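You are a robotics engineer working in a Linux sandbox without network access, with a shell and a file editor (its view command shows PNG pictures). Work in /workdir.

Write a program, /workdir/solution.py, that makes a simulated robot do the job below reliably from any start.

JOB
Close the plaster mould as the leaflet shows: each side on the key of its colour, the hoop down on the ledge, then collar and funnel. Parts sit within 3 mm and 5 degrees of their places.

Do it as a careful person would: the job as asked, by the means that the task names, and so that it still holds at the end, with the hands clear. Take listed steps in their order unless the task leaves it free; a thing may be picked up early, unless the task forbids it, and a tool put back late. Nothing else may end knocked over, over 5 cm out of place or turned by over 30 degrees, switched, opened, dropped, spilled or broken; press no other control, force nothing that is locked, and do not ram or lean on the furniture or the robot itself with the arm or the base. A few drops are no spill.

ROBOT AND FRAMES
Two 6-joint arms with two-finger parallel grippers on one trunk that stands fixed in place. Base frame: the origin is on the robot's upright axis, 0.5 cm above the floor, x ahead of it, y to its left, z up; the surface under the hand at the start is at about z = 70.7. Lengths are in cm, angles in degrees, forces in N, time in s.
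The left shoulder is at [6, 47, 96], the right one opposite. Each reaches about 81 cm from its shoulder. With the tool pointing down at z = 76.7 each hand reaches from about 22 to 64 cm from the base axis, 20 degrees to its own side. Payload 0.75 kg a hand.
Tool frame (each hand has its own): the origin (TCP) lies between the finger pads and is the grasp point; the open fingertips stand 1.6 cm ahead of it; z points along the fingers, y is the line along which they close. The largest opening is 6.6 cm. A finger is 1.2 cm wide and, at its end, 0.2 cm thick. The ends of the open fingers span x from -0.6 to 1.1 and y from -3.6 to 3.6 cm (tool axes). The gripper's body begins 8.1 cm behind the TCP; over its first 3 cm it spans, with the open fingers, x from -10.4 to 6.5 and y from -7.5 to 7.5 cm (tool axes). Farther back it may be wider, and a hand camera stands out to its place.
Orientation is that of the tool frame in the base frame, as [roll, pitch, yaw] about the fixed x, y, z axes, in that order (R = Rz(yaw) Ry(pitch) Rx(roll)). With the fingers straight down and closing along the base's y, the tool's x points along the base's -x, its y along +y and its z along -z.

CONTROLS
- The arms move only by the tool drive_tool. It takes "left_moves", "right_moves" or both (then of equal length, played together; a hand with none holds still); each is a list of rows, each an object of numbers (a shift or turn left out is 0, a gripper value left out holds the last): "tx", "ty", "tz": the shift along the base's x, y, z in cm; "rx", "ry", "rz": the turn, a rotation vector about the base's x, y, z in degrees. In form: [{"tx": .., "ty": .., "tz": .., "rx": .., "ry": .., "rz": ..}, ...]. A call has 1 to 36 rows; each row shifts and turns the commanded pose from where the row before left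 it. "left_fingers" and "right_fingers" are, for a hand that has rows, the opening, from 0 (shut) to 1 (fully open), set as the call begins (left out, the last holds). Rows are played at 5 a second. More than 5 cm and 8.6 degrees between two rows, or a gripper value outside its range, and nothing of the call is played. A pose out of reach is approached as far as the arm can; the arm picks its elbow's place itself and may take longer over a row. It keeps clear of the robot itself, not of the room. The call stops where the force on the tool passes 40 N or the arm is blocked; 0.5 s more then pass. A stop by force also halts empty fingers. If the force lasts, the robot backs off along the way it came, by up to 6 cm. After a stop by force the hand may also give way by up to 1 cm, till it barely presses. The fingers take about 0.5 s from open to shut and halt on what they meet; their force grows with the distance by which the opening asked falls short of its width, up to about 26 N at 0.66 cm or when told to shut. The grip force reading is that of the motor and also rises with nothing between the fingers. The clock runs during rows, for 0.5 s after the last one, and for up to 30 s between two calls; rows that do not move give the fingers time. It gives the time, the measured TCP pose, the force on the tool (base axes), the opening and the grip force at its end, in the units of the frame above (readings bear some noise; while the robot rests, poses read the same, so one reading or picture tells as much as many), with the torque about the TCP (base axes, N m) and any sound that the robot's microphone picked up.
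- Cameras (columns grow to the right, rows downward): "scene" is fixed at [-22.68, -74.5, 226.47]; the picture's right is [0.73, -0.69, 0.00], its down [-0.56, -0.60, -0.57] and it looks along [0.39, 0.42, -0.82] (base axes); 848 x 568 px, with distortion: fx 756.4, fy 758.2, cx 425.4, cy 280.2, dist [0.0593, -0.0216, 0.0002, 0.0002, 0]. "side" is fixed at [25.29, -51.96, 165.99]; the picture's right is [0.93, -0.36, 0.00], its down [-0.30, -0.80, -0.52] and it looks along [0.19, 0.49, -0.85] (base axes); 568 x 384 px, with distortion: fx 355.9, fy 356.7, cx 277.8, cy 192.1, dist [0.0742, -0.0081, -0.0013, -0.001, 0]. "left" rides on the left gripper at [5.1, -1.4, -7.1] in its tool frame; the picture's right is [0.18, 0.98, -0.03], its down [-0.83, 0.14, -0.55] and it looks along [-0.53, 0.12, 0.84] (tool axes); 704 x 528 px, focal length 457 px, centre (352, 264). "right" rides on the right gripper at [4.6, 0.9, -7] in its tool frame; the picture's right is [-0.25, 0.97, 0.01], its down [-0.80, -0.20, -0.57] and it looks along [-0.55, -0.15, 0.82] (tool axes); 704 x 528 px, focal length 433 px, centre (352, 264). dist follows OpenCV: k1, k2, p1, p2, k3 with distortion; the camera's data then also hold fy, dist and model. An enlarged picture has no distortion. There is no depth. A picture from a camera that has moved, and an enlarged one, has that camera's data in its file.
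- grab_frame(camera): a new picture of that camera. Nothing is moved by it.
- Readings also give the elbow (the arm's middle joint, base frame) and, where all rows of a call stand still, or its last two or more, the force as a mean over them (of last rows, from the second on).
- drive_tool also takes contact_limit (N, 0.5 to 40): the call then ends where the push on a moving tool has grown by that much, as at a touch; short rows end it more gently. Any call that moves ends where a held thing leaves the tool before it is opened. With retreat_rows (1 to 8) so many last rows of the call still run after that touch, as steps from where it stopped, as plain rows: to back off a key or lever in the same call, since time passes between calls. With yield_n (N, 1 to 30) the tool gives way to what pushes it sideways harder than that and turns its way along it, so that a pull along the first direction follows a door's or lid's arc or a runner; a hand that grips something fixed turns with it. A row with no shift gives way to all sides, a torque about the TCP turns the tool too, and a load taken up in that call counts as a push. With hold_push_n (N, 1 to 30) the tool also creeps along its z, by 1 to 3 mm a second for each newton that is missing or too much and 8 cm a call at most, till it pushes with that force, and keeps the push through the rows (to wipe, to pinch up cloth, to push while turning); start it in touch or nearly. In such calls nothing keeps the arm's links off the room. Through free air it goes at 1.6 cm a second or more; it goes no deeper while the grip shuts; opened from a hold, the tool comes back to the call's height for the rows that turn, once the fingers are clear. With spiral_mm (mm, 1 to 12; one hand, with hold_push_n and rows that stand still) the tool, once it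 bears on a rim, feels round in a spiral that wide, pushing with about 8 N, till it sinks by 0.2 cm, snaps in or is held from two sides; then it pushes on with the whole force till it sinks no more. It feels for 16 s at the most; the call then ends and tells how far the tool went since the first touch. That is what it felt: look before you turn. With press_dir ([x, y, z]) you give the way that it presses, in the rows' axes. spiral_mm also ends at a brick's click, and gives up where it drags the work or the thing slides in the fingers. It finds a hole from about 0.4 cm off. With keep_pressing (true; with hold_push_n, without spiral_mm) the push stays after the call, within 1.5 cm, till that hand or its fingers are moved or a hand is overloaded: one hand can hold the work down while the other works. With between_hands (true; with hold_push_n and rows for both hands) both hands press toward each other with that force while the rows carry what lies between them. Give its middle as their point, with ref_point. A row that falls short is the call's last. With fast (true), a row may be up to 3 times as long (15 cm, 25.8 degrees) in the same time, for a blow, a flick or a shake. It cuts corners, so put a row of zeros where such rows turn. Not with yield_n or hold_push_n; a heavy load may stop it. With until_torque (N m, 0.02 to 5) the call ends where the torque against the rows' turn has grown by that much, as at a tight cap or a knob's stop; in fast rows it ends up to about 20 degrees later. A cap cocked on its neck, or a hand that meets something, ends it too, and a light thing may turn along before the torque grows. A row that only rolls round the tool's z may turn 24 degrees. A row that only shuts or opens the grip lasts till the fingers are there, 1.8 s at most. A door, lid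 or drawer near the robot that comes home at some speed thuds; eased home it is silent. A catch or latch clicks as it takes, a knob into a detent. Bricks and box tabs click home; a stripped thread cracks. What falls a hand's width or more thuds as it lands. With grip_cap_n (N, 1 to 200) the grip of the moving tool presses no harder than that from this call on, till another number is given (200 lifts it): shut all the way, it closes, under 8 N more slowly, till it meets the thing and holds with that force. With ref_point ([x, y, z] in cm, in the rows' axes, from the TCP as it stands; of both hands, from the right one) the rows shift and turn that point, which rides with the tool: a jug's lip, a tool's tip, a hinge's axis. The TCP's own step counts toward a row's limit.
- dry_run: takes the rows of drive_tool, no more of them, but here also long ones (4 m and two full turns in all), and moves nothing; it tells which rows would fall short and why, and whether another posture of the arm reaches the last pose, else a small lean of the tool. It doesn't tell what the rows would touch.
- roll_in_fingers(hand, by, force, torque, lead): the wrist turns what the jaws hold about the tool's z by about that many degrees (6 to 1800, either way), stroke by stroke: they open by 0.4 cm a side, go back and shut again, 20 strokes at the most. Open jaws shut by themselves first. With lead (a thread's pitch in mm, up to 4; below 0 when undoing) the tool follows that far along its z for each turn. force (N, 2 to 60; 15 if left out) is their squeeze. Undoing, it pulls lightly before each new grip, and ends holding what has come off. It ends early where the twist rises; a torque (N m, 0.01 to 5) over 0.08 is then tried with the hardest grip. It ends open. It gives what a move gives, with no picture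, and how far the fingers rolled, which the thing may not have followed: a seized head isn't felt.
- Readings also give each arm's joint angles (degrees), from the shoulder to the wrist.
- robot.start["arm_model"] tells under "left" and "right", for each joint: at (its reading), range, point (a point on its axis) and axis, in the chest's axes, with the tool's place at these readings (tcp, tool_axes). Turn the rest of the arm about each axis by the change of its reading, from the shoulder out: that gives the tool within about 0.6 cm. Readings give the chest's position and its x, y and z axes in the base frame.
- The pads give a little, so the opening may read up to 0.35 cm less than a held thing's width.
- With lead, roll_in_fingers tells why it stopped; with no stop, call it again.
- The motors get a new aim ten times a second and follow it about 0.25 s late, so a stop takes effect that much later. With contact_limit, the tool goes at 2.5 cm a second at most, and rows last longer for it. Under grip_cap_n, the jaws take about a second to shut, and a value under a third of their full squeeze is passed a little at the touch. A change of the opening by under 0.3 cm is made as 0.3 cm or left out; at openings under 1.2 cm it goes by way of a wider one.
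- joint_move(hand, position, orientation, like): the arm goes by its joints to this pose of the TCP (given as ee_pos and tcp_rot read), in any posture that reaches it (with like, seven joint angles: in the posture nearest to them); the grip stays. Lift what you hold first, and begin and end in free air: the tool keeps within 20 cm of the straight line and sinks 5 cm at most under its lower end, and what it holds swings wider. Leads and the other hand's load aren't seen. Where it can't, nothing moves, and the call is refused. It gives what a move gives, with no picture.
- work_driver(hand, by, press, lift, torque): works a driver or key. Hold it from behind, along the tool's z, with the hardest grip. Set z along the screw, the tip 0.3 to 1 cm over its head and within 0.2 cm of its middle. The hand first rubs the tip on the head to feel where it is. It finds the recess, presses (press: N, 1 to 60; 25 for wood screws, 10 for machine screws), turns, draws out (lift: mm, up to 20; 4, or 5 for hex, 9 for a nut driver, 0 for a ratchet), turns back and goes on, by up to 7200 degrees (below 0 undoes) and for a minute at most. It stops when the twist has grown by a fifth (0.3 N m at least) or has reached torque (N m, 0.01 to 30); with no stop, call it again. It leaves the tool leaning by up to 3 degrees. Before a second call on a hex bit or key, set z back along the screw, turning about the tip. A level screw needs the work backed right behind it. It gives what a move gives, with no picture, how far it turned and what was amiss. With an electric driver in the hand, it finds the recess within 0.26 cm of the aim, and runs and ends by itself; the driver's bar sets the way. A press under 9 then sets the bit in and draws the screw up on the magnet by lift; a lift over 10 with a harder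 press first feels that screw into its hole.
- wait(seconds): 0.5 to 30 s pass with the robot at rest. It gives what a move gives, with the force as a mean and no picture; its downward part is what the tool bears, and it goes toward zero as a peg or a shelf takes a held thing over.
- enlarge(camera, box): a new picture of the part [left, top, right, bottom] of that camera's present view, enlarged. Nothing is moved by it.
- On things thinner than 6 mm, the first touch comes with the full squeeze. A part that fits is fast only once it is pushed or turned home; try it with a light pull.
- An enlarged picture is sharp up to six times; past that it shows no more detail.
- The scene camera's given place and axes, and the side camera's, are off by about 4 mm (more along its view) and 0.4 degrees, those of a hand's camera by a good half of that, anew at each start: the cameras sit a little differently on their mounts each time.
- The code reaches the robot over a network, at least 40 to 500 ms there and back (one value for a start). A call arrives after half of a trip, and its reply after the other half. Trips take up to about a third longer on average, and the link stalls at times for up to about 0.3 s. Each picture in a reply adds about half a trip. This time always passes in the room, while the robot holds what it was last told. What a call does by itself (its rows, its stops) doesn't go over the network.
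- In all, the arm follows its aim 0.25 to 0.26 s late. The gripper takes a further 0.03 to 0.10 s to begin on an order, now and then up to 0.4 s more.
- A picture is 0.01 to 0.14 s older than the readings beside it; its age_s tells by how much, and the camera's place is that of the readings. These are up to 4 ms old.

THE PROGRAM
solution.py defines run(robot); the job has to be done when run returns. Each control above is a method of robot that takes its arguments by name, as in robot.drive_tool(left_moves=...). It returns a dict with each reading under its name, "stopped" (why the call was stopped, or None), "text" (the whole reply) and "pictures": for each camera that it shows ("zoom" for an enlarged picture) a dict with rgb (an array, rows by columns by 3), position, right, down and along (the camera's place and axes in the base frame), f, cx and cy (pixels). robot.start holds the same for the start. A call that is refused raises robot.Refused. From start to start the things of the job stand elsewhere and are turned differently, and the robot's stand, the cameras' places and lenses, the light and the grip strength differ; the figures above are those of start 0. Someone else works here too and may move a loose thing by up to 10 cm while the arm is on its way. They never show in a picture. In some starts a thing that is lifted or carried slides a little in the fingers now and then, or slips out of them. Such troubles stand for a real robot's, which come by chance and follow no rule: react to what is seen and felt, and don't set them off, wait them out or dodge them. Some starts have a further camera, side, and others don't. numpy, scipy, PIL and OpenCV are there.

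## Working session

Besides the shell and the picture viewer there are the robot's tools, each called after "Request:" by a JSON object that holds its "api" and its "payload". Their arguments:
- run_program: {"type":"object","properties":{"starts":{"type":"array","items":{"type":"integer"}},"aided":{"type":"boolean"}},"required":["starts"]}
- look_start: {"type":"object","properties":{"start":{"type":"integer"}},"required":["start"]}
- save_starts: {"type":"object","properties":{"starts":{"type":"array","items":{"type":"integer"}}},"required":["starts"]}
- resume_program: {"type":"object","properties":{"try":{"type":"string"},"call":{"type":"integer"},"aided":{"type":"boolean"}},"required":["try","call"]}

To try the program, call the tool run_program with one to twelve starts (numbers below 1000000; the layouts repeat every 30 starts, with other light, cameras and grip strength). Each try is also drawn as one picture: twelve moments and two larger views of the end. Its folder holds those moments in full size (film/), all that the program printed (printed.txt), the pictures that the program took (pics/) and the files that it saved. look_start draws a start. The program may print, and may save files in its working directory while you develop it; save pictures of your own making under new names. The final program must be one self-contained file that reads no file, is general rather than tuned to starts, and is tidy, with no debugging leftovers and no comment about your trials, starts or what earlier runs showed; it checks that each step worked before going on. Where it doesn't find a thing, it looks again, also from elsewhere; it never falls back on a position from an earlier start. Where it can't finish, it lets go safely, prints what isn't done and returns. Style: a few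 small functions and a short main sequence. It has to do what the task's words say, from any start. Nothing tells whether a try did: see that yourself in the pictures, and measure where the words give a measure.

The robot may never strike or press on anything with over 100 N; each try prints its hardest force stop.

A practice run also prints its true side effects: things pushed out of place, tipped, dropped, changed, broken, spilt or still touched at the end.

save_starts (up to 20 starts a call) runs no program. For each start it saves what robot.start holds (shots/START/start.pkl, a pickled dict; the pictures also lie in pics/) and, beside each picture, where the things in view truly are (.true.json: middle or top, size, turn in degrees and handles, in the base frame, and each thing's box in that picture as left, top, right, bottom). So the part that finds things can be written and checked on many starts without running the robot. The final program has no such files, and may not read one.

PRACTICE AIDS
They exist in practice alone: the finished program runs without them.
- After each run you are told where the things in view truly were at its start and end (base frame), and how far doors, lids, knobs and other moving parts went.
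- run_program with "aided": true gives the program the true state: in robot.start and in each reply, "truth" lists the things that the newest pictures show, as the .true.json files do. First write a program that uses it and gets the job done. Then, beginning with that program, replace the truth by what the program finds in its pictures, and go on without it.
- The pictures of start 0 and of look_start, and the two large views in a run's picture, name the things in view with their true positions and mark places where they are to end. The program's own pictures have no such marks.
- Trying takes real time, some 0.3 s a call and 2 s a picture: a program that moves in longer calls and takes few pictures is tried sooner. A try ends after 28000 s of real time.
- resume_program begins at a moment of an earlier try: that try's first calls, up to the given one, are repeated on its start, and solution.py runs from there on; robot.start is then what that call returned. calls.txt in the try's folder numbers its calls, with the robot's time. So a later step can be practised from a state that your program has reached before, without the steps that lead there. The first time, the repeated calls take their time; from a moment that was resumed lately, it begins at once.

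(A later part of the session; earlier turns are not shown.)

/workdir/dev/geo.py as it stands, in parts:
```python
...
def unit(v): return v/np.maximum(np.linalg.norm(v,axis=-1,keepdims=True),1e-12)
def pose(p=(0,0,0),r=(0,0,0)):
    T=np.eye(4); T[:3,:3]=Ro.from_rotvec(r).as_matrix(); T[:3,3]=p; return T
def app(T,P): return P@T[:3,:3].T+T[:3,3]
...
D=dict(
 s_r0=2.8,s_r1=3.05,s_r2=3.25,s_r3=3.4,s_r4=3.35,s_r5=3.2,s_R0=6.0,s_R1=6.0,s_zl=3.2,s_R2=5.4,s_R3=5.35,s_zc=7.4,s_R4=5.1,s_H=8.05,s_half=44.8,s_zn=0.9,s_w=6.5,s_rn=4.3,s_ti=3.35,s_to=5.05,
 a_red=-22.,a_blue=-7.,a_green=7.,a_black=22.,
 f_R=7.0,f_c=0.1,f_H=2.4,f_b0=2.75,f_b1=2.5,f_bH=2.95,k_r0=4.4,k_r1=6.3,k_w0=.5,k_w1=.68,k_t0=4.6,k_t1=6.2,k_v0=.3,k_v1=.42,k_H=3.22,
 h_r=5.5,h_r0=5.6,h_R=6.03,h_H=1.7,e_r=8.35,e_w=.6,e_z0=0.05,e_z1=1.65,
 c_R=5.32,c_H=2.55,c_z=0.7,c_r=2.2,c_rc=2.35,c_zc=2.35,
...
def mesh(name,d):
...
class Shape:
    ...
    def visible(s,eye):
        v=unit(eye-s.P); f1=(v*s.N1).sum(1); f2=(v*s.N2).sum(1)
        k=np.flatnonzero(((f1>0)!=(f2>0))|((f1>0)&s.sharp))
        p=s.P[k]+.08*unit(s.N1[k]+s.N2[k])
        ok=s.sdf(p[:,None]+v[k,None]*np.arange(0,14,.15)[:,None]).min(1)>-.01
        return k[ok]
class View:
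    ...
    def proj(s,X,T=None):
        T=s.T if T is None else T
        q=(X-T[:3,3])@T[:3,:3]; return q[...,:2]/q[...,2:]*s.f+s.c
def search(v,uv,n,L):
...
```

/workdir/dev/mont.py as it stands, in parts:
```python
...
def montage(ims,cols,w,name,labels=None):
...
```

View /workdir/v/a.jpg

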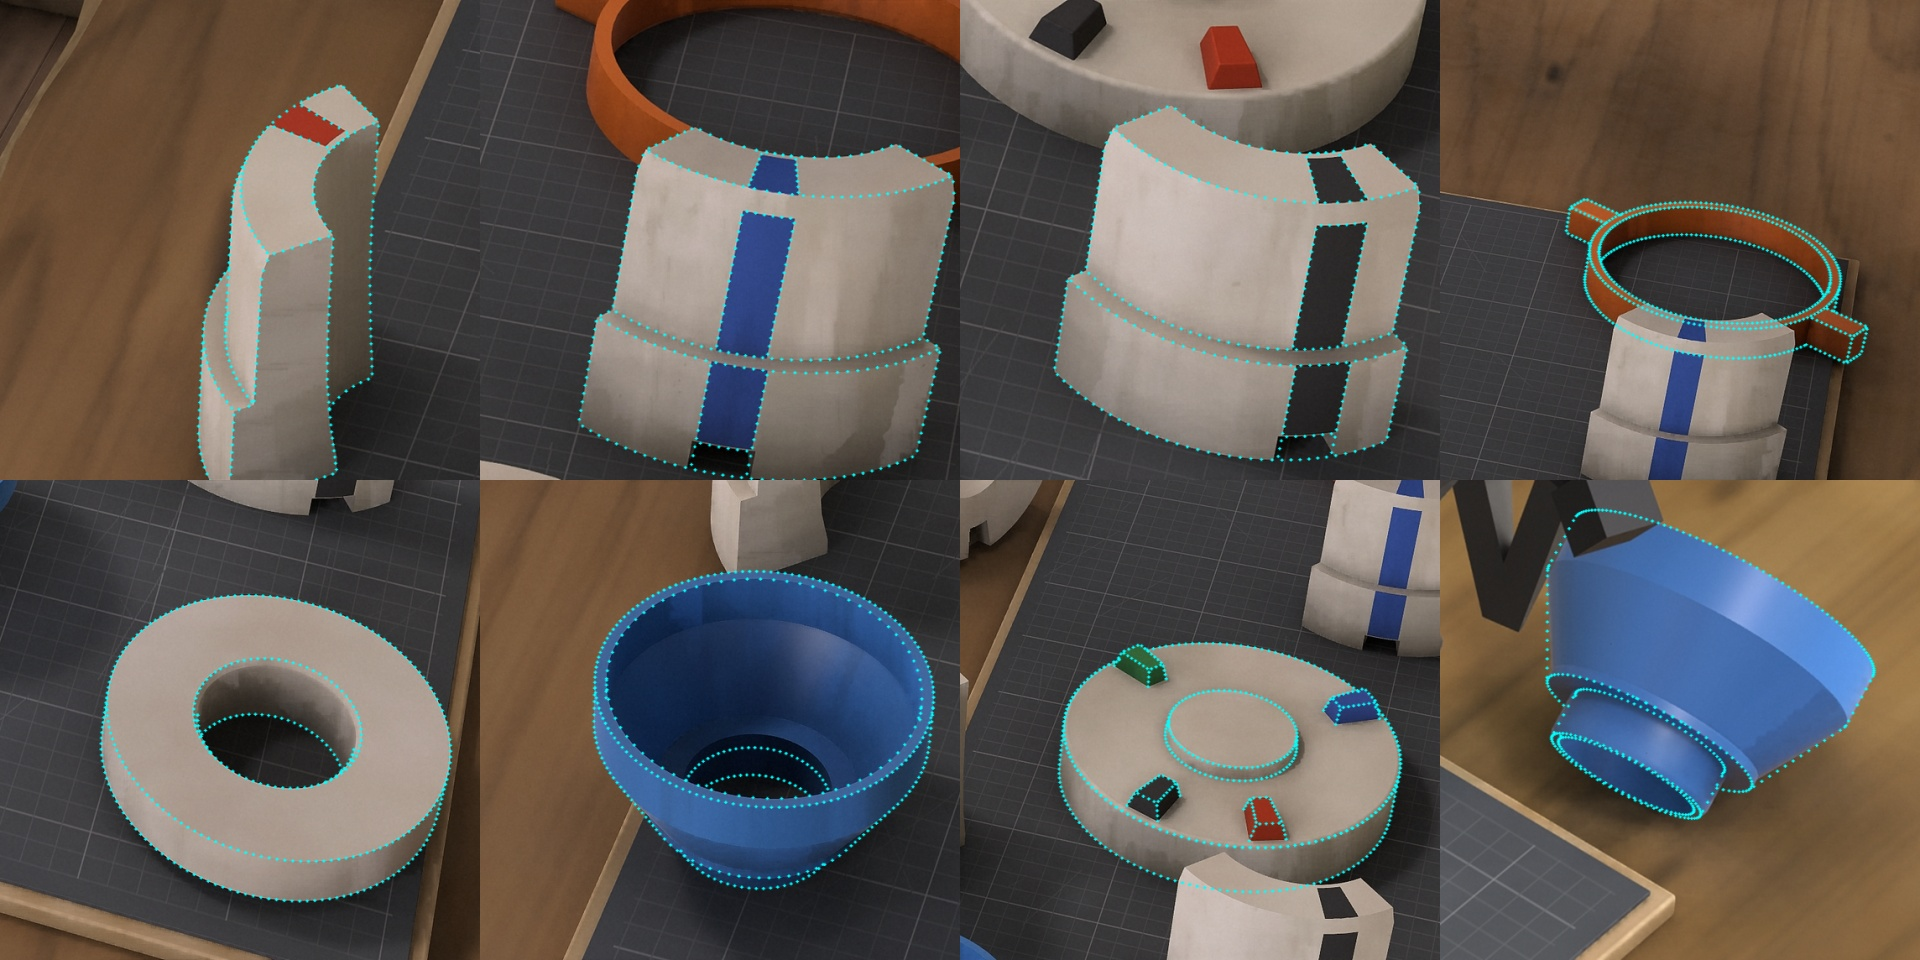

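```bash
cd /workdir && cat > dev/kin.py <<'E'
import numpy as np
from scipy.spatial.transform import Rotation as Ro
L1,L2,L3,OFF=30.59,30.0,19.98,np.radians(11.31)
SH={'left':np.array([6,47,96.]),'right':np.array([6,-47,96.])}
def fk(h,q):
    a,b,c=q[:3]
    r=L1*np.sin(b+OFF)+L2*np.sin(b+c); z=L1*np.cos(b+OFF)+L2*np.cos(b+c)
    T=np.eye(4); T[:3,:3]=(Ro.from_euler('ZY',[a,b+c])*Ro.from_euler('ZYZ',q[3:])).as_matrix()
    T[:3,3]=SH[h]+(r*np.cos(a),r*np.sin(a),z)+L3*T[:3,2]; return T
def ik(h,T):
    w=T[:3,3]-L3*T[:3,2]-SH[h]; d=np.linalg.norm(w)
    if d>60.5: return None
    a=np.arctan2(w[1],w[0]); bend=np.arccos((d*d-L1*L1-L2*L2)/(2*L1*L2))
    b=np.arccos(w[2]/d)-np.arctan2(L2*np.sin(bend),L1+L2*np.cos(bend))-OFF; c=bend+OFF
    return np.r_[a,b,c,(Ro.from_euler('ZY',[a,b+c]).inv()*Ro.from_matrix(T[:3,:3])).as_euler('ZYZ')]
def read(r,h):
    T=np.eye(4); T[:3,:3]=Ro.from_euler('xyz',r[h+'_tcp_rot'],degrees=True).as_matrix(); T[:3,3]=r[h+'_ee_pos']; return T
def joints(r,h):
    q=np.radians(np.delete(r[h+'_joint angles'],2)); return q*(-1,1,1,-1,1,-1) if h=='left' else q
def rows(Ts):
    return [dict(zip(('tx','ty','tz','rx','ry','rz'),map(float,np.r_[B[:3,3]-A[:3,3],Ro.from_matrix(B[:3,:3]@A[:3,:3].T).as_rotvec(degrees=True)]))) for A,B in zip(Ts,Ts[1:])]
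class Arm:
    def __init__(s,robot,h): s.robot=robot; s.h=h; s.q=joints(robot.start,h)
    def go(s,q,**kw):
        n=max(1,int(np.abs(q-s.q).sum()/np.radians(7))+1,int(np.abs(q-s.q)[:3].sum()/np.radians(3))+1)
        R=rows([fk(s.h,s.q+(q-s.q)*t) for t in np.linspace(0,1,n+1)])+[{}]; s.q=q.copy()
        for i in range(0,len(R),36): r=s.robot.drive_tool(**{s.h+'_moves':R[i:i+36]},**kw)
        if r['stopped']: print(r['stopped'])
        return r
E
cat > solution.py <<'E'
import sys,pickle; sys.path.insert(0,'/workdir/dev')
from kin import *
def run(robot):
    s=robot.start; rng=np.random.default_rng(0)
    T={t['name']:t for t in s['truth']}; f=np.array(T['mould foot']['centre'])
    A={h:Arm(robot,h) for h in SH}; log=[]
    for h in A: print(np.round(fk(h,joints(s,h))-read(s,h),3))
    park={h:np.radians([0,-10,100,0,80,0]) for h in A}
    for h in A: A[h].go(park[h])
    for h,a in A.items():
        n=0
        while n<16:
            d=f-SH[h]; az=np.arctan2(d[1],d[0])+rng.uniform(-1,1); lean=rng.uniform(0,.9)
            R=(Ro.from_euler('ZYZ',[az,np.pi-lean,rng.uniform(-2.6,2.6)])).as_matrix()
            P=np.eye(4); P[:3,:3]=R; P[:3,3]=f-R[:,2]*rng.uniform(14,18)
            q=ik(h,P)
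            if q is None or P[2,3]<f[2]+12 or q[1]>np.radians(66) or q[2]<np.radians(32) or abs(q[5])>2.8 or q[4]<.4 or abs(q[3])>1.2: continue
            n+=1
            mid=(a.q+q)/2; mid[1]-=.12; a.go(mid)
            steps=[np.zeros(6)]
            if n in(3,9): steps+=[np.radians(x)*np.ones(6) for x in(1.5,1,.5,0,-.5,-1,-1.5,-1,-.5,0,.5,1,1.5)]
            for e in steps:
                r=a.go(q+e*(1,1,-1,1,1,1)); p=robot.grab_frame(camera=h)
                log.append((h,a.q.copy(),r,p['pictures'][h]))
        a.go(a.q-(0,.3,0,0,0,0)); a.go(park[h])
    pickle.dump((s['truth'],log),open('hand.pkl','wb'))
E
```

```text
(no output)
```

Request:
{"api": "run_program", "payload": {"starts": [0,8], "aided": true}}

```text
start 0: the program ran to its end; ended at 413 s after 207 calls; force stops 0; side effects: none; picture: runs/006_start0/film.png
truly, at the start (base frame, cm): red-striped mould side middle [56.6, -14.1, 75.8], turned 78.0 degrees; blue-striped mould side middle [58.5, 18.4, 75.8], turned -84.0 degrees; green-striped mould side middle [42.0, 15.0, 75.8], turned -174.0 degrees; black-striped mould side middle [40.7, -21.6, 75.8], turned -125.0 degrees; mould hoop middle [49.4, 34.4, 72.6], turned 62.0 degrees; mould collar middle [59.1, -34.7, 73.0], turned 176.0 degrees; slip funnel middle [44.7, -36.4, 74.5], turned 60.0 degrees; mould foot middle [53.5, 1.7, 73.4], turned -91.0 degrees; grey project board middle [53.5, 1.7, 71.2], turned -91.0 degrees
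truly, at the end (base frame, cm): red-striped mould side middle [56.6, -14.1, 75.8], turned 78.0 degrees; blue-striped mould side middle [58.5, 18.4, 75.8], turned -84.0 degrees; green-striped mould side middle [42.0, 15.0, 75.8], turned -174.0 degrees; black-striped mould side middle [40.7, -21.6, 75.8], turned -125.0 degrees; mould hoop middle [49.4, 34.4, 72.6], turned 62.0 degrees; mould collar middle [59.1, -34.7, 73.0], turned 176.0 degrees; slip funnel middle [44.7, -36.4, 74.5], turned 60.0 degrees
truly, parts that move: middle desk unit top drawer slides from 0 (shut) to 313 (open) mm: 48.6 at the start, 48.6 to 48.6 on the way, 48.6 at the end; middle desk unit third drawer slides from 0 (shut) to 313 (open) mm: 0 at the start, 0 to 0 on the way, 0 at the end
[[ 0.    -0.    -0.001  0.065]
 [-0.     0.    -0.    -0.003]
 [ 0.001 -0.     0.    -0.041]
 [ 0.     0.     0.     0.   ]]
[[ 0.    -0.002 -0.003  0.007]
 [-0.002 -0.    -0.     0.03 ]
 [ 0.003 -0.     0.    -0.061]
 [ 0.     0.     0.     0.   ]]

start 8: the program ran to its end; ended at 463 s after 209 calls; force stops 0; side effects: none; picture: runs/006_start8/film.png
truly, at the start (base frame, cm): red-striped mould side middle [41.0, -24.2, 76.5], turned -53.0 degrees; blue-striped mould side middle [56.6, -25.4, 76.5], turned -52.0 degrees; green-striped mould side middle [47.8, 10.4, 76.5], turned 68.0 degrees; black-striped mould side middle [57.4, 7.5, 76.5], turned 153.0 degrees; mould hoop middle [58.1, 27.8, 73.2], turned 91.0 degrees; mould collar middle [62.1, -38.0, 73.6], turned -106.0 degrees; slip funnel middle [41.6, -33.7, 75.2], turned 78.0 degrees; mould foot middle [54.5, -6.7, 74.0], turned -94.0 degrees; grey project board middle [54.5, -6.7, 71.7], turned -94.0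 degrees; middle desk unit top drawer middle [49.4, -5.9, 60.3], slid to 0.0 (shut 0.0, open 31.3)
truly, at the end (base frame, cm): red-striped mould side middle [41.0, -24.2, 76.5], turned -53.0 degrees; blue-striped mould side middle [56.6, -25.4, 76.5], turned -52.0 degrees; green-striped mould side middle [47.8, 10.4, 76.5], turned 68.0 degrees; black-striped mould side middle [57.4, 7.5, 76.5], turned 153.0 degrees; mould hoop middle [58.1, 27.8, 73.2], turned 91.0 degrees; mould collar middle [62.1, -38.0, 73.6], turned -106.0 degrees; slip funnel middle [41.6, -33.7, 75.2], turned 78.0 degrees
truly, parts that move: middle desk unit top drawer slides from 0 (shut) to 313 (open) mm: 0 at the start, 0 to 0 on the way, 0 at the end; middle desk unit second drawer slides from 0 (shut) to 313 (open) mm: 0 at the start, 0 to 0 on the way, 0 at the end; middle desk unit third drawer slides from 0 (shut) to 313 (open) mm: 36.9 at the start, 36.9 to 36.9 on the way, 36.9 at the end
[[ 0.     0.001 -0.001  0.019]
 [ 0.001  0.    -0.001 -0.033]
 [ 0.001 -0.001  0.    -0.038]
 [ 0.     0.     0.     0.   ]]
[[-0.     0.     0.001  0.04 ]
 [ 0.     0.     0.001 -0.002]
 [-0.001  0.001 -0.     0.046]
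 [ 0.     0.     0.     0.   ]]
```

```bash
cd /workdir && cat > dev/handfit.py <<'E'
import sys,pickle,json
sys.path.insert(0,'/workdir/dev')
from geo import *; from kin import *; from mont import montage
D.update(json.load(open('dev/dims.json')))
def short(n): return n.split('-')[0] if 'striped' in n else n.split()[-1]
names=['red','blue','green','black','hoop','collar','foot']
M={n:mesh(n,D) for n in names}; SHP={n:Shape(M[n]) for n in names}
run=sys.argv[1]
T,log=pickle.load(open(f'runs/{run}/hand.pkl','rb')); T={short(t['name']):t for t in T}
sc=(T['foot']['size'][0]+T['hoop']['size'][1]+T['hoop']['size'][0]+T['collar']['size'][0]+T['funnel']['size'][0])/(14+16.66+12.08+10.62+9.08)
B={n:pose(T[n]['centre'],(0,0,np.radians(T[n]['yaw'])))@pose(-sc*(M[n].V.max(0)+M[n].V.min(0))/2) for n in names}
def pts(v,Tc,ns):
    X=[];Tn=[]
    for n in ns:
        sh=SHP[n]; k=sh.visible(app(np.linalg.inv(B[n]),Tc[:3,3])/sc); X.append(app(B[n],sh.P[k]*sc)); Tn.append(sh.T[k]@B[n][:3,:3].T)
    X=np.vstack(X);Tn=np.vstack(Tn); uv=v.proj(X,Tc); ok=(uv>3).all(1)&(uv<(700,524)).all(1)&((X-Tc[:3,3])@Tc[:3,2]>3)
    return X[ok],Tn[ok]
def fit(v,Tc,Ls,ns):
    Tc=Tc.copy(); X,Tn=pts(v,Tc,ns); br=cv2.dilate(v.im.max(2),np.ones((7,7)))
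    for L in Ls:
        uv=v.proj(X,Tc); t=unit(v.proj(X+.01*Tn,Tc)-uv); nn=t[:,::-1]*(1,-1); d,w=search(v,uv,nn,L)
        m=(uv+nn*d[:,None]).astype(np.float32); w=w*(cv2.remap(br,m[None,:,0],m[None,:,1],1)[0]>140)
        g=np.stack([((v.proj(X+e*.01,Tc)-uv)*nn).sum(1)/.01 for e in np.eye(3)],1)
        q=(w*(np.abs(d)<1)).sum(); w=w/(1+(d/(L/4))**2)/(L/2)**2; J=-np.c_[g,np.cross(X-Tc[:3,3],g)]
        e=np.linalg.solve(J.T@(J*w[:,None])+np.diag([1,1,1,300,300,300]),J.T@(w*d))
        Tc[:3,3]+=e[:3]; Tc[:3,:3]=Ro.from_rotvec(e[3:]).as_matrix()@Tc[:3,:3]
    return q/len(X),Tc
out=[];ims=[];rng=np.random.default_rng(0); E=np.eye(4)
for h,q,r,p in log:
    v=View(p); c=[fit(v,v.T@e,[40,40,30,30,20,20,12,12,8,8,5,5,4],names) for e in [E,np.eye(4)]+[pose(r=rng.normal(0,.06,3)) for _ in range(6)]]
    s,Tc=max(c,key=lambda x:x[0]); s,Tc=fit(v,Tc,[5,4,4,3,3,3],names); E=np.linalg.inv(v.T)@Tc
    out.append((h,q,joints(r,h),read(r,h),v.T,Tc,s))
    Tt=Tc@np.linalg.inv(v.T)@read(r,h)
    print(h[0],np.round(np.degrees(q)).astype(int),'lag',np.round(np.degrees(q-ik(h,read(r,h))),2),'dp',np.round(Tt[:3,3]-read(r,h)[:3,3],2),'dq',np.round(np.degrees(ik(h,Tt)-ik(h,read(r,h))),1) if ik(h,Tt) is not None else None,round(s,2))
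    im=v.rgb.copy()
    for u in v.proj(pts(v,Tc,names)[0],Tc): cv2.circle(im,tuple(np.round(u*16).astype(int)),16,(0,255,255),-1,cv2.LINE_AA,4)
    ims.append(im)
pickle.dump(out,open(f'runs/{run}/handfit.pkl','wb'))
montage(ims[:3]+ims[17:20]+ims[-6:],4,440,'v/a.jpg')
E
python3 dev/handfit.py 006_start8 > /tmp/8.txt; python3 dev/handfit.py 006_start0 > /tmp/0.txt; head -44 /tmp/0.txt
```

```text
l [ -46   54   40    4   73 -155] lag [ 0.25 -0.7   0.61 -1.23 -2.16  0.41] dp [ 0.19  0.44 -0.12] dq [ 0.2  2.5 -4.8  0.4  4.5  3. ] 0.53
l [ -55   45   61   26   59 -123] lag [ 0.27 -0.31 -0.48 -1.28 -0.23  1.56] dp [ 0.44  0.56 -0.06] dq [ 0.5  1.1 -2.2 -0.1  2.8  3.7] 0.52
l [-47  40  62   6  59 129] lag [ 0.34 -1.34  2.35 -0.06 -3.86 -0.06] dp [ 0.43  0.51 -0.2 ] dq [ 0.5  1.7 -3.1  0.2  3.5  3.2] 0.45
l [-45  41  60   8  61 131] lag [ 0.27 -1.17  1.86  0.42 -3.52 -0.25] dp [ 0.44  0.38 -0.1 ] dq [ 0.3  2.3 -4.4  0.5  4.6  3.3] 0.53
l [-46  41  61   7  60 130] lag [-0.25 -1.79  2.62  0.25 -3.96 -0.72] dp [ 0.47  0.4  -0.13] dq [ 0.4  2.4 -4.5  0.4  4.6  3.4] 0.51
l [-46  40  61   7  60 130] lag [-0.23 -2.28  2.44  0.24 -3.55 -0.54] dp [ 0.46  0.49 -0.18] dq [ 0.5  2.  -3.7  0.1  4.   3.4] 0.48
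l [-47  40  62   6  59 129] lag [-0.16 -2.82  3.08 -0.06 -4.12 -0.48] dp [ 0.42  0.48 -0.16] dq [ 0.5  1.9 -3.5  0.3  3.9  3.1] 0.48
l [-47  39  62   6  59 129] lag [-0.2  -2.94  3.06 -0.06 -3.93 -0.44] dp [ 0.42  0.48 -0.18] dq [ 0.5  1.8 -3.3  0.3  3.7  3.1] 0.46
l [-48  39  63   5  58 128] lag [-0.19 -2.8   2.61 -0.02 -3.69 -0.55] dp [ 0.49  0.52 -0.17] dq [ 0.6  1.9 -3.5  0.   3.9  3.4] 0.44
l [-48  38  63   5  58 128] lag [-0.29 -2.89  2.91 -0.01 -3.88 -0.81] dp [ 0.53  0.53 -0.15] dq [ 0.7  1.9 -3.7 -0.2  4.2  3.6] 0.41
l [-48  39  63   5  58 128] lag [ 0.19 -2.35  2.34  0.54 -3.77 -0.3 ] dp [ 0.5   0.53 -0.14] dq [ 0.6  1.8 -3.5  0.   4.   3.4] 0.42
l [-47  39  62   6  59 129] lag [ 0.08 -1.75  2.16  0.72 -3.6  -0.43] dp [ 0.49  0.51 -0.17] dq [ 0.6  1.8 -3.5  0.1  3.9  3.3] 0.43
l [-47  40  62   6  59 129] lag [ 0.32 -1.42  2.38  0.31 -3.85 -0.09] dp [ 0.42  0.5  -0.19] dq [ 0.5  1.7 -3.1  0.3  3.6  3.1] 0.44
l [-46  40  61   7  60 130] lag [ 0.23 -1.3   2.21  0.6  -3.83 -0.15] dp [ 0.32  0.43 -0.17] dq [ 0.2  1.6 -2.8  0.7  3.3  2.6] 0.47
l [-46  41  61   7  60 130] lag [ 0.36 -1.31  2.08  0.24 -3.76  0.06] dp [ 0.46  0.47 -0.16] dq [ 0.5  2.  -3.7  0.2  4.   3.3] 0.5
l [-45  41  60   8  61 131] lag [ 0.25 -1.43  2.32  0.41 -3.74 -0.19] dp [ 0.4   0.38 -0.1 ] dq [ 0.3  2.2 -4.3  0.6  4.5  3.2] 0.53
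l [-52  34  85  29  34   6] lag [-0.84  0.65 -0.23  3.3  -0.15 -3.74] dp [ 0.54  0.58 -0.2 ] dq [ 0.5  1.  -2.1 -0.4  3.3  4.1] 0.59
l [-28  42  73 -41  51  88] lag [-0.14 -0.29 -0.1   0.24 -1.98 -0.06] dp [-0.16  0.01 -0.26] dq [ 0.   1.6 -3.   1.9  3.7  0.9] 0.5
l [-45  47  52   3  64  17] lag [-0.74  0.33 -1.26  1.45 -0.04 -1.31] dp [ 0.25  0.52 -0.18] dq [ 0.3  2.1 -4.1  0.7  4.8  2.8] 0.69
l [-33  30  88 -32  36 -34] lag [ 0.36 -0.91 -0.54 -0.23  0.49 -0.06] dp [-0.18 -0.06 -0.38] dq [ 0.2  1.4 -2.4  1.2  4.   1.9] 0.64
l [-52  39  68  19  54 -38] lag [-0.36  0.71 -1.87  0.58  0.88 -0.61] dp [ 0.42  0.6  -0.16] dq [ 0.5  1.3 -2.4 -0.   3.5  3.7] 0.56
l [ -25   40   72  -41   55 -150] lag [ 0.55 -0.09  1.13 -2.54 -1.43  2.01] dp [-0.15 -0.09 -0.2 ] dq [-0.1  1.5 -2.8  1.3  3.4  1.5] 0.54
l [ -24   42   71  -40   57 -148] lag [ 0.48 -0.04  0.22 -2.01 -1.35  2.26] dp [-0.07 -0.09 -0.2 ] dq [-0.   1.8 -3.3  1.3  3.8  1.4] 0.59
l [ -24   41   71  -40   56 -149] lag [-0.01 -0.57  0.78 -2.55 -1.84  2.23] dp [-0.09 -0.08 -0.2 ] dq [-0.   1.8 -3.3  1.2  3.7  1.5] 0.6
l [ -25   41   72  -41   56 -149] lag [ 0.06 -1.09  1.09 -2.69 -1.43  2.17] dp [-0.07 -0.08 -0.18] dq [-0.   1.7 -3.3  1.3  3.7  1.4] 0.57
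l [ -25   40   72  -41   55 -150] lag [ 0.04 -1.55  0.86 -2.46 -1.42  1.99] dp [-0.15 -0.09 -0.18] dq [-0.1  1.5 -2.9  1.3  3.4  1.5] 0.56
l [ -26   40   73  -42   55 -150] lag [ 0.07 -1.77  1.3  -2.6  -1.59  2.07] dp [-0.17 -0.07 -0.2 ] dq [-0.1  1.4 -2.7  1.3  3.3  1.6] 0.56
l [ -26   39   73  -42   54 -151] lag [ 0.01 -1.65  1.23 -2.74 -1.5   2.  ] dp [-0.16 -0.07 -0.22] dq [-0.   1.5 -2.8  1.3  3.5  1.6] 0.58
l [ -27   39   74  -43   54 -151] lag [-0.11 -1.74  1.2  -2.58 -1.68  2.33] dp [-0.14 -0.09 -0.23] dq [-0.   1.6 -2.9  1.3  3.5  1.5] 0.57
l [ -26   39   73  -42   54 -151] lag [ 0.39 -1.22  0.66 -2.7  -1.52  2.84] dp [-0.14 -0.08 -0.21] dq [-0.   1.6 -2.9  1.3  3.5  1.6] 0.56
l [ -26   40   73  -42   55 -150] lag [ 0.61 -0.7   0.86 -2.74 -1.93  2.96] dp [-0.16 -0.08 -0.2 ] dq [-0.1  1.5 -2.8  1.3  3.4  1.6] 0.58
l [ -25   40   72  -41   55 -150] lag [ 0.66 -0.21  0.32 -2.44 -1.36  2.86] dp [-0.17 -0.08 -0.19] dq [-0.1  1.4 -2.7  1.3  3.3  1.6] 0.54
l [ -25   41   72  -41   56 -149] lag [ 0.69 -0.16  0.62 -2.5  -1.49  2.63] dp [-0.12 -0.09 -0.16] dq [-0.1  1.6 -3.1  1.3  3.6  1.4] 0.55
l [ -24   41   71  -40   56 -149] lag [ 0.7  -0.05  0.38 -2.45 -1.52  2.99] dp [-0.13 -0.08 -0.17] dq [-0.1  1.6 -3.   1.3  3.6  1.5] 0.61
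l [ -24   42   71  -40   57 -148] lag [ 0.62 -0.06  0.26 -2.32 -1.4   2.56] dp [-0.09 -0.1  -0.18] dq [-0.1  1.7 -3.2  1.3  3.7  1.4] 0.55
l [ -20   50   59  -48   68 -120] lag [ 0.58  0.26 -0.49 -1.8  -0.37  1.74] dp [-0.15 -0.07 -0.17] dq [-0.   2.2 -4.   1.1  4.   0.9] 0.5
l [-43  54  33  -1  81  93] lag [-0.58 -4.12  7.54  0.95 -6.15  0.17] dp [ 0.12  0.61 -0.11] dq None 0.46
l [-35  36  74 -21  49  30] lag [-0.17 -1.31 -0.41  1.46 -0.38 -1.81] dp [-0.07  0.21 -0.33] dq [ 0.1  1.5 -2.8  1.4  4.   1.7] 0.55
l [ -55   41   68   26   53 -122] lag [-0.07  0.11 -0.74 -0.63 -0.57  0.05] dp [ 0.46  0.52 -0.08] dq [ 0.5  1.1 -2.1 -0.3  2.9  3.9] 0.55
l [-56  40  72  32  49  70] lag [-0.62 -0.33  1.26  2.52 -2.17 -2.28] dp [0.69 0.59 0.02] dq [ 0.6  1.1 -2.3  0.1  2.9  3.7] 0.47
l [-46  34  84   8  31  90] lag [-0.1  -0.11  1.31  2.02 -2.83 -2.  ] dp [ 0.36  0.38 -0.29] dq [ 0.4  1.2 -2.5  0.2  3.7  3.4] 0.46
l [-27  45  62 -35  62  11] lag [ 0.05  0.4  -1.46  0.48  0.07 -0.64] dp [-0.17  0.14 -0.3 ] dq [ 0.   2.  -3.7  1.5  4.4  1.1] 0.48
r [49 43 58 -8 58 17] lag [ 0.6   0.66 -2.11 -1.1   1.    0.97] dp [ 0.14  0.17 -0.09] dq [-0.5  0.4 -0.5  2.  -0.2 -1.9] 0.51
r [  34   51   44   23   71 -107] lag [-0.   -3.22  5.73 -0.03 -5.33 -1.62] dp [-0.2  -0.03  0.27] dq [-0.5 -2.   3.9  2.3 -2.5 -2.8] 0.51
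```

View /workdir/v/a.jpg

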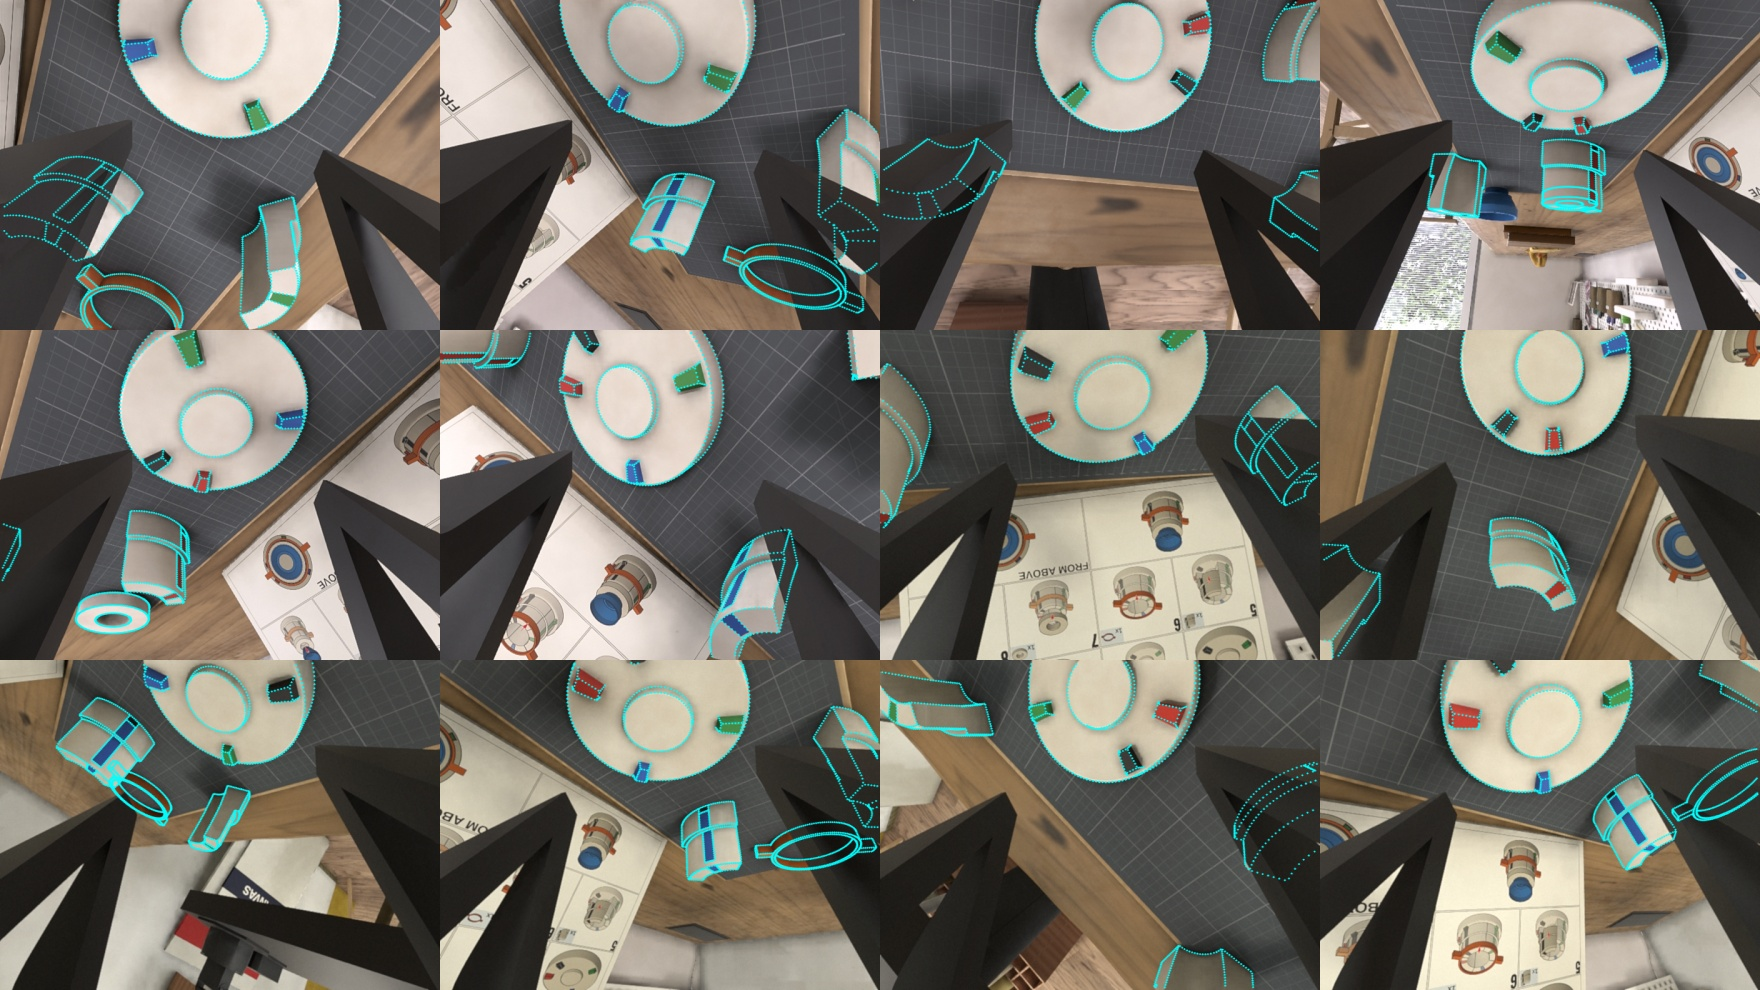

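```bash
cd /workdir && cat > dev/handmodel.py <<'E'
import sys,pickle
sys.path.insert(0,'/workdir/dev')
from geo import *; from kin import *
from scipy.optimize import least_squares
np.set_printoptions(suppress=True,linewidth=170,precision=2)
inv=np.linalg.inv
def diff(A,B): return np.r_[A[:3,3]-B[:3,3],Ro.from_matrix(A[:3,:3]@B[:3,:3].T).as_rotvec(degrees=True)]
for run in('006_start0','006_start8'):
  out=pickle.load(open(f'runs/{run}/handfit.pkl','rb'))
  for h in SH:
    O=[o for o in out if o[0]==h and o[6]>.3]
    for tag,mask in(('tool only',np.r_[np.zeros(6),np.ones(6),np.zeros(6)]),('joints+tool',np.r_[np.ones(12),np.zeros(6)]),('base+tool',np.r_[np.zeros(6),np.ones(12)]),('all',np.ones(18))):
        def res(x):
            x=x*mask; R=[]
            for _,qc,qj,Tr,C0,C,s in O:
                q=ik(h,Tr); Bs=pose((50,0,85))@pose(x[12:15],np.radians(x[15:]))@pose((-50,0,-85))
                R.append(diff(C@inv(C0)@Tr,Bs@fk(h,q+np.radians(x[:6]))@pose(x[6:9],np.radians(x[9:12]))))
            return np.array(R)
        x=least_squares(lambda x:np.r_[(res(x)/(.05,.05,.05,.2,.2,.2)).ravel(),x/2],np.zeros(18)).x
        print(run,h,tag,'rms',res(x).std(0),'max',np.abs(res(x)).max(0), x[mask>0] if tag in('tool only','joints+tool') else '')
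    # command model
    st=pickle.load(open(f'shots/{run[9:]}/start.pkl','rb')); T0=fk(h,joints(st,h))
    O=[o for o in out if o[0]==h]
    for p in [(0,0,.5)]:
      for i,(_,qc,qj,Tr,C0,C,s) in enumerate(O):
        T=fk(h,qc); T[:3,3]+=p; T[:3,:3]=T[:3,:3]@T0[:3,:3].T@np.diag([-1,1,-1])
        if run[-1]=='8' and h=='right' and i<36: print(np.degrees(qc).round(1),np.degrees(ik(h,T)-qj),diff(Tr,T))
E
python3 dev/handmodel.py
```

```text
006_start0 left tool only rms [0.3  0.22 0.07 1.05 0.81 0.94] max [0.56 0.74 0.27 3.49 3.29 1.96] [ 0.14 -0.12  0.21  0.51 -0.95  2.82]
006_start0 left joints+tool rms [0.08 0.07 0.06 0.28 0.23 0.31] max [0.16 0.21 0.16 0.91 0.89 0.79] [ 0.17  1.15 -2.16  0.88  3.14  1.19  0.15  0.06  0.1  -0.01 -0.15  1.2 ]
006_start0 left base+tool rms [0.1  0.06 0.16 0.45 0.52 1.01] max [0.23 0.12 0.33 0.88 1.33 1.4 ] 
006_start0 left all rms [0.05 0.04 0.03 0.11 0.15 0.08] max [0.17 0.1  0.06 0.29 0.39 0.21] 
006_start0 right tool only rms [0.15 0.14 0.28 0.79 0.64 0.26] max [0.43 0.56 0.66 2.18 2.06 0.81] [-0.04  0.03  0.1   0.23  0.18 -0.31]
006_start0 right joints+tool rms [0.03 0.03 0.05 0.11 0.06 0.03] max [0.14 0.14 0.16 0.26 0.33 0.18] [-0.71 -0.31  0.63  2.18 -0.62 -1.15 -0.23  0.19  0.09  0.18  0.03 -1.15]
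006_start0 right base+tool rms [0.09 0.12 0.33 0.79 0.61 0.24] max [0.28 0.27 0.62 1.86 2.06 0.79] 
006_start0 right all rms [0.02 0.02 0.02 0.07 0.06 0.04] max [0.04 0.05 0.04 0.19 0.16 0.11] 
006_start8 left tool only rms [0.14 0.2  0.22 0.74 0.53 0.31] max [0.78 1.08 0.67 2.01 2.82 1.61] [ 0.16  0.27 -0.1  -0.44 -0.58 -1.57]
006_start8 left joints+tool rms [0.04 0.05 0.05 0.11 0.15 0.22] max [0.11 0.18 0.13 0.29 0.47 0.61] [-1.42 -0.71  1.2   2.89 -2.32 -2.34  0.05  0.27 -0.1   0.19 -0.16 -2.34]
006_start8 left base+tool rms [0.11 0.05 0.23 0.6  0.4  0.33] max [0.29 0.17 0.51 1.65 1.06 0.69] 
006_start8 left all rms [0.02 0.03 0.04 0.07 0.08 0.1 ] max [0.05 0.06 0.07 0.19 0.18 0.27] 
006_start8 right tool only rms [0.07 0.07 0.06 0.21 0.2  0.16] max [0.2  0.25 0.2  0.49 0.56 0.42] [-0.05 -0.08 -0.23  0.1   0.03 -0.67]
006_start8 right joints+tool rms [0.03 0.04 0.03 0.14 0.11 0.1 ] max [0.1  0.13 0.06 0.57 0.33 0.22] [-0.22 -0.2   0.21  0.44 -0.   -0.58  0.02  0.02 -0.16  0.07 -0.05 -0.58]
006_start8 right base+tool rms [0.04 0.06 0.06 0.2  0.19 0.16] max [0.09 0.14 0.16 0.55 0.47 0.44] 
006_start8 right all rms [0.03 0.03 0.03 0.11 0.08 0.11] max [0.09 0.1  0.07 0.29 0.19 0.25] 
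[ 59.4  45.2  63.5 -39.2  66.6 154.7] [ 0.12 -0.31 -0.88 -0.51 -0.09  0.56] [-0.24 -0.52 -0.84 -1.15  1.14  0.1 ]
[ 27.6  36.6  77.4  30.1  49.2 -72.6] [-0.28 -0.32 -0.34  0.28 -0.09  0.05] [-0.41  0.04 -0.48 -0.5   0.55  0.51]
[ 54.9  29.   94.4 -47.3  37.5 122.3] [ 0.33 -0.29 -0.   -0.93 -0.14  1.16] [ 0.05 -0.33 -0.31 -0.62  0.61 -0.15]
[ 56.4  30.5  92.9 -45.8  39.  123.8] [ 0.24 -0.28 -0.82 -0.46 -0.19  0.89] [-0.23 -0.63 -0.76 -1.43  0.8   0.04]
[ 55.9  30.   93.4 -46.3  38.5 123.3] [-0.26 -0.79 -0.31 -0.98 -0.31  0.61] [-0.56 -0.19 -1.02 -1.11  1.17 -0.04]
[ 55.4  29.5  93.9 -46.8  38.  122.8] [-0.37 -1.29  0.09 -0.5  -0.32  0.64] [-0.41 -0.05 -1.2  -1.43  0.91  0.31]
[ 54.9  29.   94.4 -47.3  37.5 122.3] [-0.27 -1.79  0.2  -0.83 -0.44  0.66] [-0.45 -0.11 -1.6  -1.62  1.34 -0.01]
[ 54.4  28.5  94.9 -47.8  37.  121.8] [-0.28 -1.6   0.1  -1.15 -0.25  0.89] [-0.5  -0.09 -1.57 -1.41  1.56  0.  ]
[ 53.9  28.   95.4 -48.3  36.5 121.3] [-0.38 -1.9   0.51 -1.27 -0.67  0.91] [-0.42 -0.01 -1.62 -1.57  1.58 -0.09]
[ 53.4  27.5  95.9 -48.8  36.  120.8] [-0.49 -1.8   0.11 -0.39 -0.48  0.33] [-0.51 -0.05 -1.68 -1.79  1.25  0.21]
[ 53.9  28.   95.4 -48.3  36.5 121.3] [ 0.22 -1.3  -0.49 -0.57 -0.17  0.81] [-0.24 -0.61 -1.5  -1.76  1.35 -0.09]
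[ 54.4  28.5  94.9 -47.8  37.  121.8] [ 0.22 -0.8  -0.6  -0.85 -0.25  1.29] [-0.24 -0.63 -1.13 -1.6   1.2   0.14]
[ 54.9  29.   94.4 -47.3  37.5 122.3] [ 0.13 -0.49 -0.4  -0.53 -0.44  0.96] [-0.21 -0.52 -0.78 -1.42  0.77  0.07]
[ 55.4  29.5  93.9 -46.8  38.  122.8] [ 0.13 -0.49 -0.41 -0.6  -0.52  1.14] [-0.17 -0.6  -0.74 -1.5   0.84 -0.09]
[ 55.9  30.   93.4 -46.3  38.5 123.3] [ 0.24 -0.29 -0.71 -0.68 -0.21  1.21] [-0.22 -0.62 -0.74 -1.37  0.86  0.15]
[ 56.4  30.5  92.9 -45.8  39.  123.8] [ 0.14 -0.18 -0.82 -0.66 -0.19  1.09] [-0.28 -0.66 -0.73 -1.37  0.87  0.14]
[ 48.2  48.3  48.5 -15.7  73.5  65.4] [-0.38 -0.84 -0.27  0.08 -0.85 -0.21] [-0.52 -0.17 -0.97 -1.37  1.08 -0.09]
[24.2 32.6 84.8 38.9 46.7 24.4] [-0.24 -1.76 -0.02  0.81 -0.36 -0.39] [-0.53 -0.06 -1.81 -1.35  1.84  0.48]
[  52.9   34.5   78.1  -29.9   51.2 -157.1] [ 0.23 -0.26 -0.78 -0.16 -0.21 -0.  ] [-0.22 -0.56 -0.7  -0.9   0.9  -0.47]
[23.6 44.7 58.1 29.9 69.6 64.1] [-0.22 -0.66 -0.7   0.27 -0.44  0.44] [-0.6  -0.1  -1.05 -0.89  1.25  0.8 ]
[39.3 47.9 49.2  0.8 71.2 78.9] [ 0.29 -0.58 -0.68 -0.29 -0.42  0.42] [-0.25 -0.46 -0.94 -0.84  1.28  0.01]
[36.4 27.5 88.3  9.2 37.5 33.1] [-0.15 -1.84  0.21  0.14 -0.81 -0.07] [-0.44 -0.09 -1.75 -1.46  1.93  0.25]
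[37.9 29.  86.8 10.7 39.  34.6] [ 0.37 -0.36 -0.96  0.17 -0.33  0.81] [-0.34 -0.73 -0.99 -1.4   0.97  0.43]
[37.4 28.5 87.3 10.2 38.5 34.1] [-0.13 -0.85 -0.47 -0.11 -1.02  0.28] [-0.7  -0.26 -1.22 -1.28  1.85  0.51]
[36.9 28.  87.8  9.7 38.  33.6] [-0.24 -1.35  0.02 -0.08 -0.42  0.16] [-0.45  0.03 -1.32 -0.99  1.4   0.35]
[36.4 27.5 88.3  9.2 37.5 33.1] [-0.15 -1.84  0.21 -0.16 -0.71  0.13] [-0.44 -0.06 -1.75 -1.27  1.91  0.2 ]
[35.9 27.  88.8  8.7 37.  32.6] [-0.16 -2.03  0.3  -0.13 -0.8   0.1 ] [-0.47 -0.03 -1.87 -1.38  2.1   0.3 ]
[35.4 26.5 89.3  8.2 36.5 32.1] [-0.16 -1.82 -0.02 -0.11 -0.6   0.07] [-0.52 -0.06 -1.77 -1.21  2.06  0.18]
[34.9 26.  89.8  7.7 36.  31.6] [-0.07 -1.81 -0.03 -0.28 -0.49  0.24] [-0.44 -0.09 -1.8  -1.12  2.02  0.23]
[35.4 26.5 89.3  8.2 36.5 32.1] [ 0.44 -1.32 -0.62  0.19 -0.8   0.67] [-0.41 -0.76 -1.72 -1.9   1.92  0.36]
[35.9 27.  88.8  8.7 37.  32.6] [ 0.44 -0.83 -0.8  -0.33 -0.6   1.  ] [-0.4  -0.73 -1.33 -1.34  1.59  0.33]
[36.4 27.5 88.3  9.2 37.5 33.1] [ 0.55 -0.44 -0.79 -0.36 -0.31  1.13] [-0.25 -0.7  -0.95 -0.98  1.08  0.31]
[36.9 28.  87.8  9.7 38.  33.6] [ 0.36 -0.55 -0.48  0.12 -0.62  0.56] [-0.26 -0.6  -0.91 -1.22  1.12  0.29]
[37.4 28.5 87.3 10.2 38.5 34.1] [ 0.27 -0.35 -0.87  0.09 -0.42  0.78] [-0.34 -0.64 -0.85 -1.19  0.83  0.45]
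[37.9 29.  86.8 10.7 39.  34.6] [ 0.27 -0.26 -0.86  0.17 -0.73  0.31] [-0.43 -0.6  -0.84 -1.18  1.15  0.18]
[ 55.2  38.1  73.6 -33.9  56.   50.9] [ 0.17 -0.4  -0.66 -0.62 -0.63  0.72] [-0.33 -0.57 -0.85 -1.41  1.2  -0.06]
```

```bash
cd /workdir && cat > solution.py <<'E'
import sys,pickle; sys.path.insert(0,'/workdir/dev')
from kin import *
def proj(p,X):
    R=np.array([p['right'],p['down'],p['along']]); q=R@(np.array(X)-p['position'])
    x,y=q[:2]/q[2]; r2=x*x+y*y; d=p.get('dist',np.zeros(5)); k=1+d[0]*r2+d[1]*r2*r2
    return np.array([p['f']*x*k+p['cx'],p.get('fy',p['f'])*y*k+p['cy']]),q[2]
def run(robot):
    s=robot.start; a=Arm(robot,'right'); p=s['pictures']['side']; log=[]
    c=np.array([52,-58,98.]); v=p['position']-c; v/=np.linalg.norm(v)
    z=np.array([1,-.9,0]); z-=v*(z@v); z/=np.linalg.norm(z)
    T=np.eye(4); T[:3,:3]=np.c_[v,np.cross(z,v),z]; T[:3,3]=c
    for roll,gs in((0,(1,.3)),(90,(.3,)),(180,(.3,0))):
        P=T.copy(); P[:3,:3]=T[:3,:3]@Ro.from_euler('z',roll,degrees=True).as_matrix()
        q=ik('right',P); print(np.degrees(q))
        for g in gs:
            r=a.go(q,right_fingers=g); r=a.go(q)
            for back,rad in((4,5.5),(12,15)):
                uv,d=proj(p,read(r,'right')[:3,3]-back*z); h=rad*p['f']/d
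                log.append((roll,g,rad,r,robot.enlarge(camera='side',box=[int(max(0,uv[0]-h)),int(max(0,uv[1]-h)),int(min(568,uv[0]+h)),int(min(384,uv[1]+h))])['pictures']['zoom']))
            log.append((roll,g,0,r,robot.grab_frame(camera='right')['pictures']['right']))
    Z=[]
    for t in s['truth']:
        if 'mould' in t['name']:
            uv,d=proj(p,t['centre']); h=9*p['f']/d
            Z.append((t,robot.enlarge(camera='side',box=[int(uv[0]-h),int(uv[1]-h),int(uv[0]+h),int(uv[1]+h)])['pictures']['zoom']))
    pickle.dump((log,Z),open('grip.pkl','wb'))
E
```

```text
(no output)
```

Request:
{"api": "run_program", "payload": {"starts": [8], "aided": true}}

```text
start 8: the program ran to its end; ended at 41 s after 33 calls; force stops 0; side effects: none; picture: runs/007_start8/film.png
truly, at the start (base frame, cm): red-striped mould side middle [41.0, -24.2, 76.5], turned -53.0 degrees; blue-striped mould side middle [56.6, -25.4, 76.5], turned -52.0 degrees; green-striped mould side middle [47.8, 10.4, 76.5], turned 68.0 degrees; black-striped mould side middle [57.4, 7.5, 76.5], turned 153.0 degrees; mould hoop middle [58.1, 27.8, 73.2], turned 91.0 degrees; mould collar middle [62.1, -38.0, 73.6], turned -106.0 degrees; slip funnel middle [41.6, -33.7, 75.2], turned 78.0 degrees; mould foot middle [54.5, -6.7, 74.0], turned -94.0 degrees; grey project board middle [54.5, -6.7, 71.7], turned -94.0 degrees; middle desk unit top drawer middle [49.4, -5.9, 60.3], slid to 0.0 (shut 0.0, open 31.3)
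truly, at the end (base frame, cm): red-striped mould side middle [41.0, -24.2, 76.5], turned -53.0 degrees; blue-striped mould side middle [56.6, -25.4, 76.5], turned -52.0 degrees; green-striped mould side middle [47.8, 10.4, 76.5], turned 68.0 degrees; black-striped mould side middle [57.4, 7.5, 76.5], turned 153.0 degrees; mould hoop middle [58.1, 27.8, 73.2], turned 91.0 degrees; mould collar middle [62.1, -38.0, 73.6], turned -106.0 degrees; slip funnel middle [41.6, -33.7, 75.2], turned 78.0 degrees; mould foot middle [54.5, -6.7, 74.0], turned -94.0 degrees; grey project board middle [54.5, -6.7, 71.7], turned -94.0 degrees; middle desk unit top drawer middle [49.4, -5.9, 60.3], slid to 0.0 (shut 0.0, open 31.3)
truly, parts that move: middle desk unit top drawer slides from 0 (shut) to 313 (open) mm: 0 at the start, 0 to 0 on the way, 0 at the end
[   5.30477147   23.91122788  126.98902197 -129.50462639   80.5256404
   -3.42637048]
[   5.30477147   23.91122788  126.98902197 -129.50462639   80.5256404
   86.57362952]
[   5.30477147   23.91122788  126.98902197 -129.50462639   80.5256404
  176.57362952]
```

```bash
cd /workdir && cat > dev/grip.py <<'E'
import sys,pickle
sys.path.insert(0,'/workdir/dev')
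from geo import *; from kin import *; from mont import montage
log,Z=pickle.load(open('runs/007_start8/grip.pkl','rb'))
for R,name in((5.5,'a'),(15,'b')):
  ims=[];lab=[]
  for roll,g,rad,r,p in log:
    if rad!=R: continue
    v=View(p); T=read(r,'right'); n=600
    ax=1 if roll!=90 else 0; half=6 if rad<6 else 14; top=2.5 if rad<6 else 3
    u,w=np.meshgrid(np.linspace(-half,half,n),np.linspace(top-2*half,top,n))
    P=np.zeros((n,n,3)); P[...,ax]=u; P[...,2]=w
    m=v.proj(app(T,P)).astype(np.float32); im=cv2.remap((255*(v.rgb/255)**.6).astype(np.uint8),m[...,0],m[...,1],1)
    st=1 if rad<6 else 2
    for a in range(-half,half+1,st):
        for b in range(-26,4,st):
            x=int((a+half)/2/half*n); y=int((b-top+2*half)/2/half*n); cv2.circle(im,(x,y),2 if a and b else 3,(0,255,255) if a and b else (255,0,0),-1)
    ims.append(im); lab.append(f"roll {roll} gap {r['right_finger_gap']} axis {'xy'[ax]}")
  montage(ims[:4] if R>6 else ims[1:],4,480,f'v/{name}.jpg',lab[:4] if R>6 else lab[1:])
E
python3 dev/grip.py
```

```text
(no output)
```

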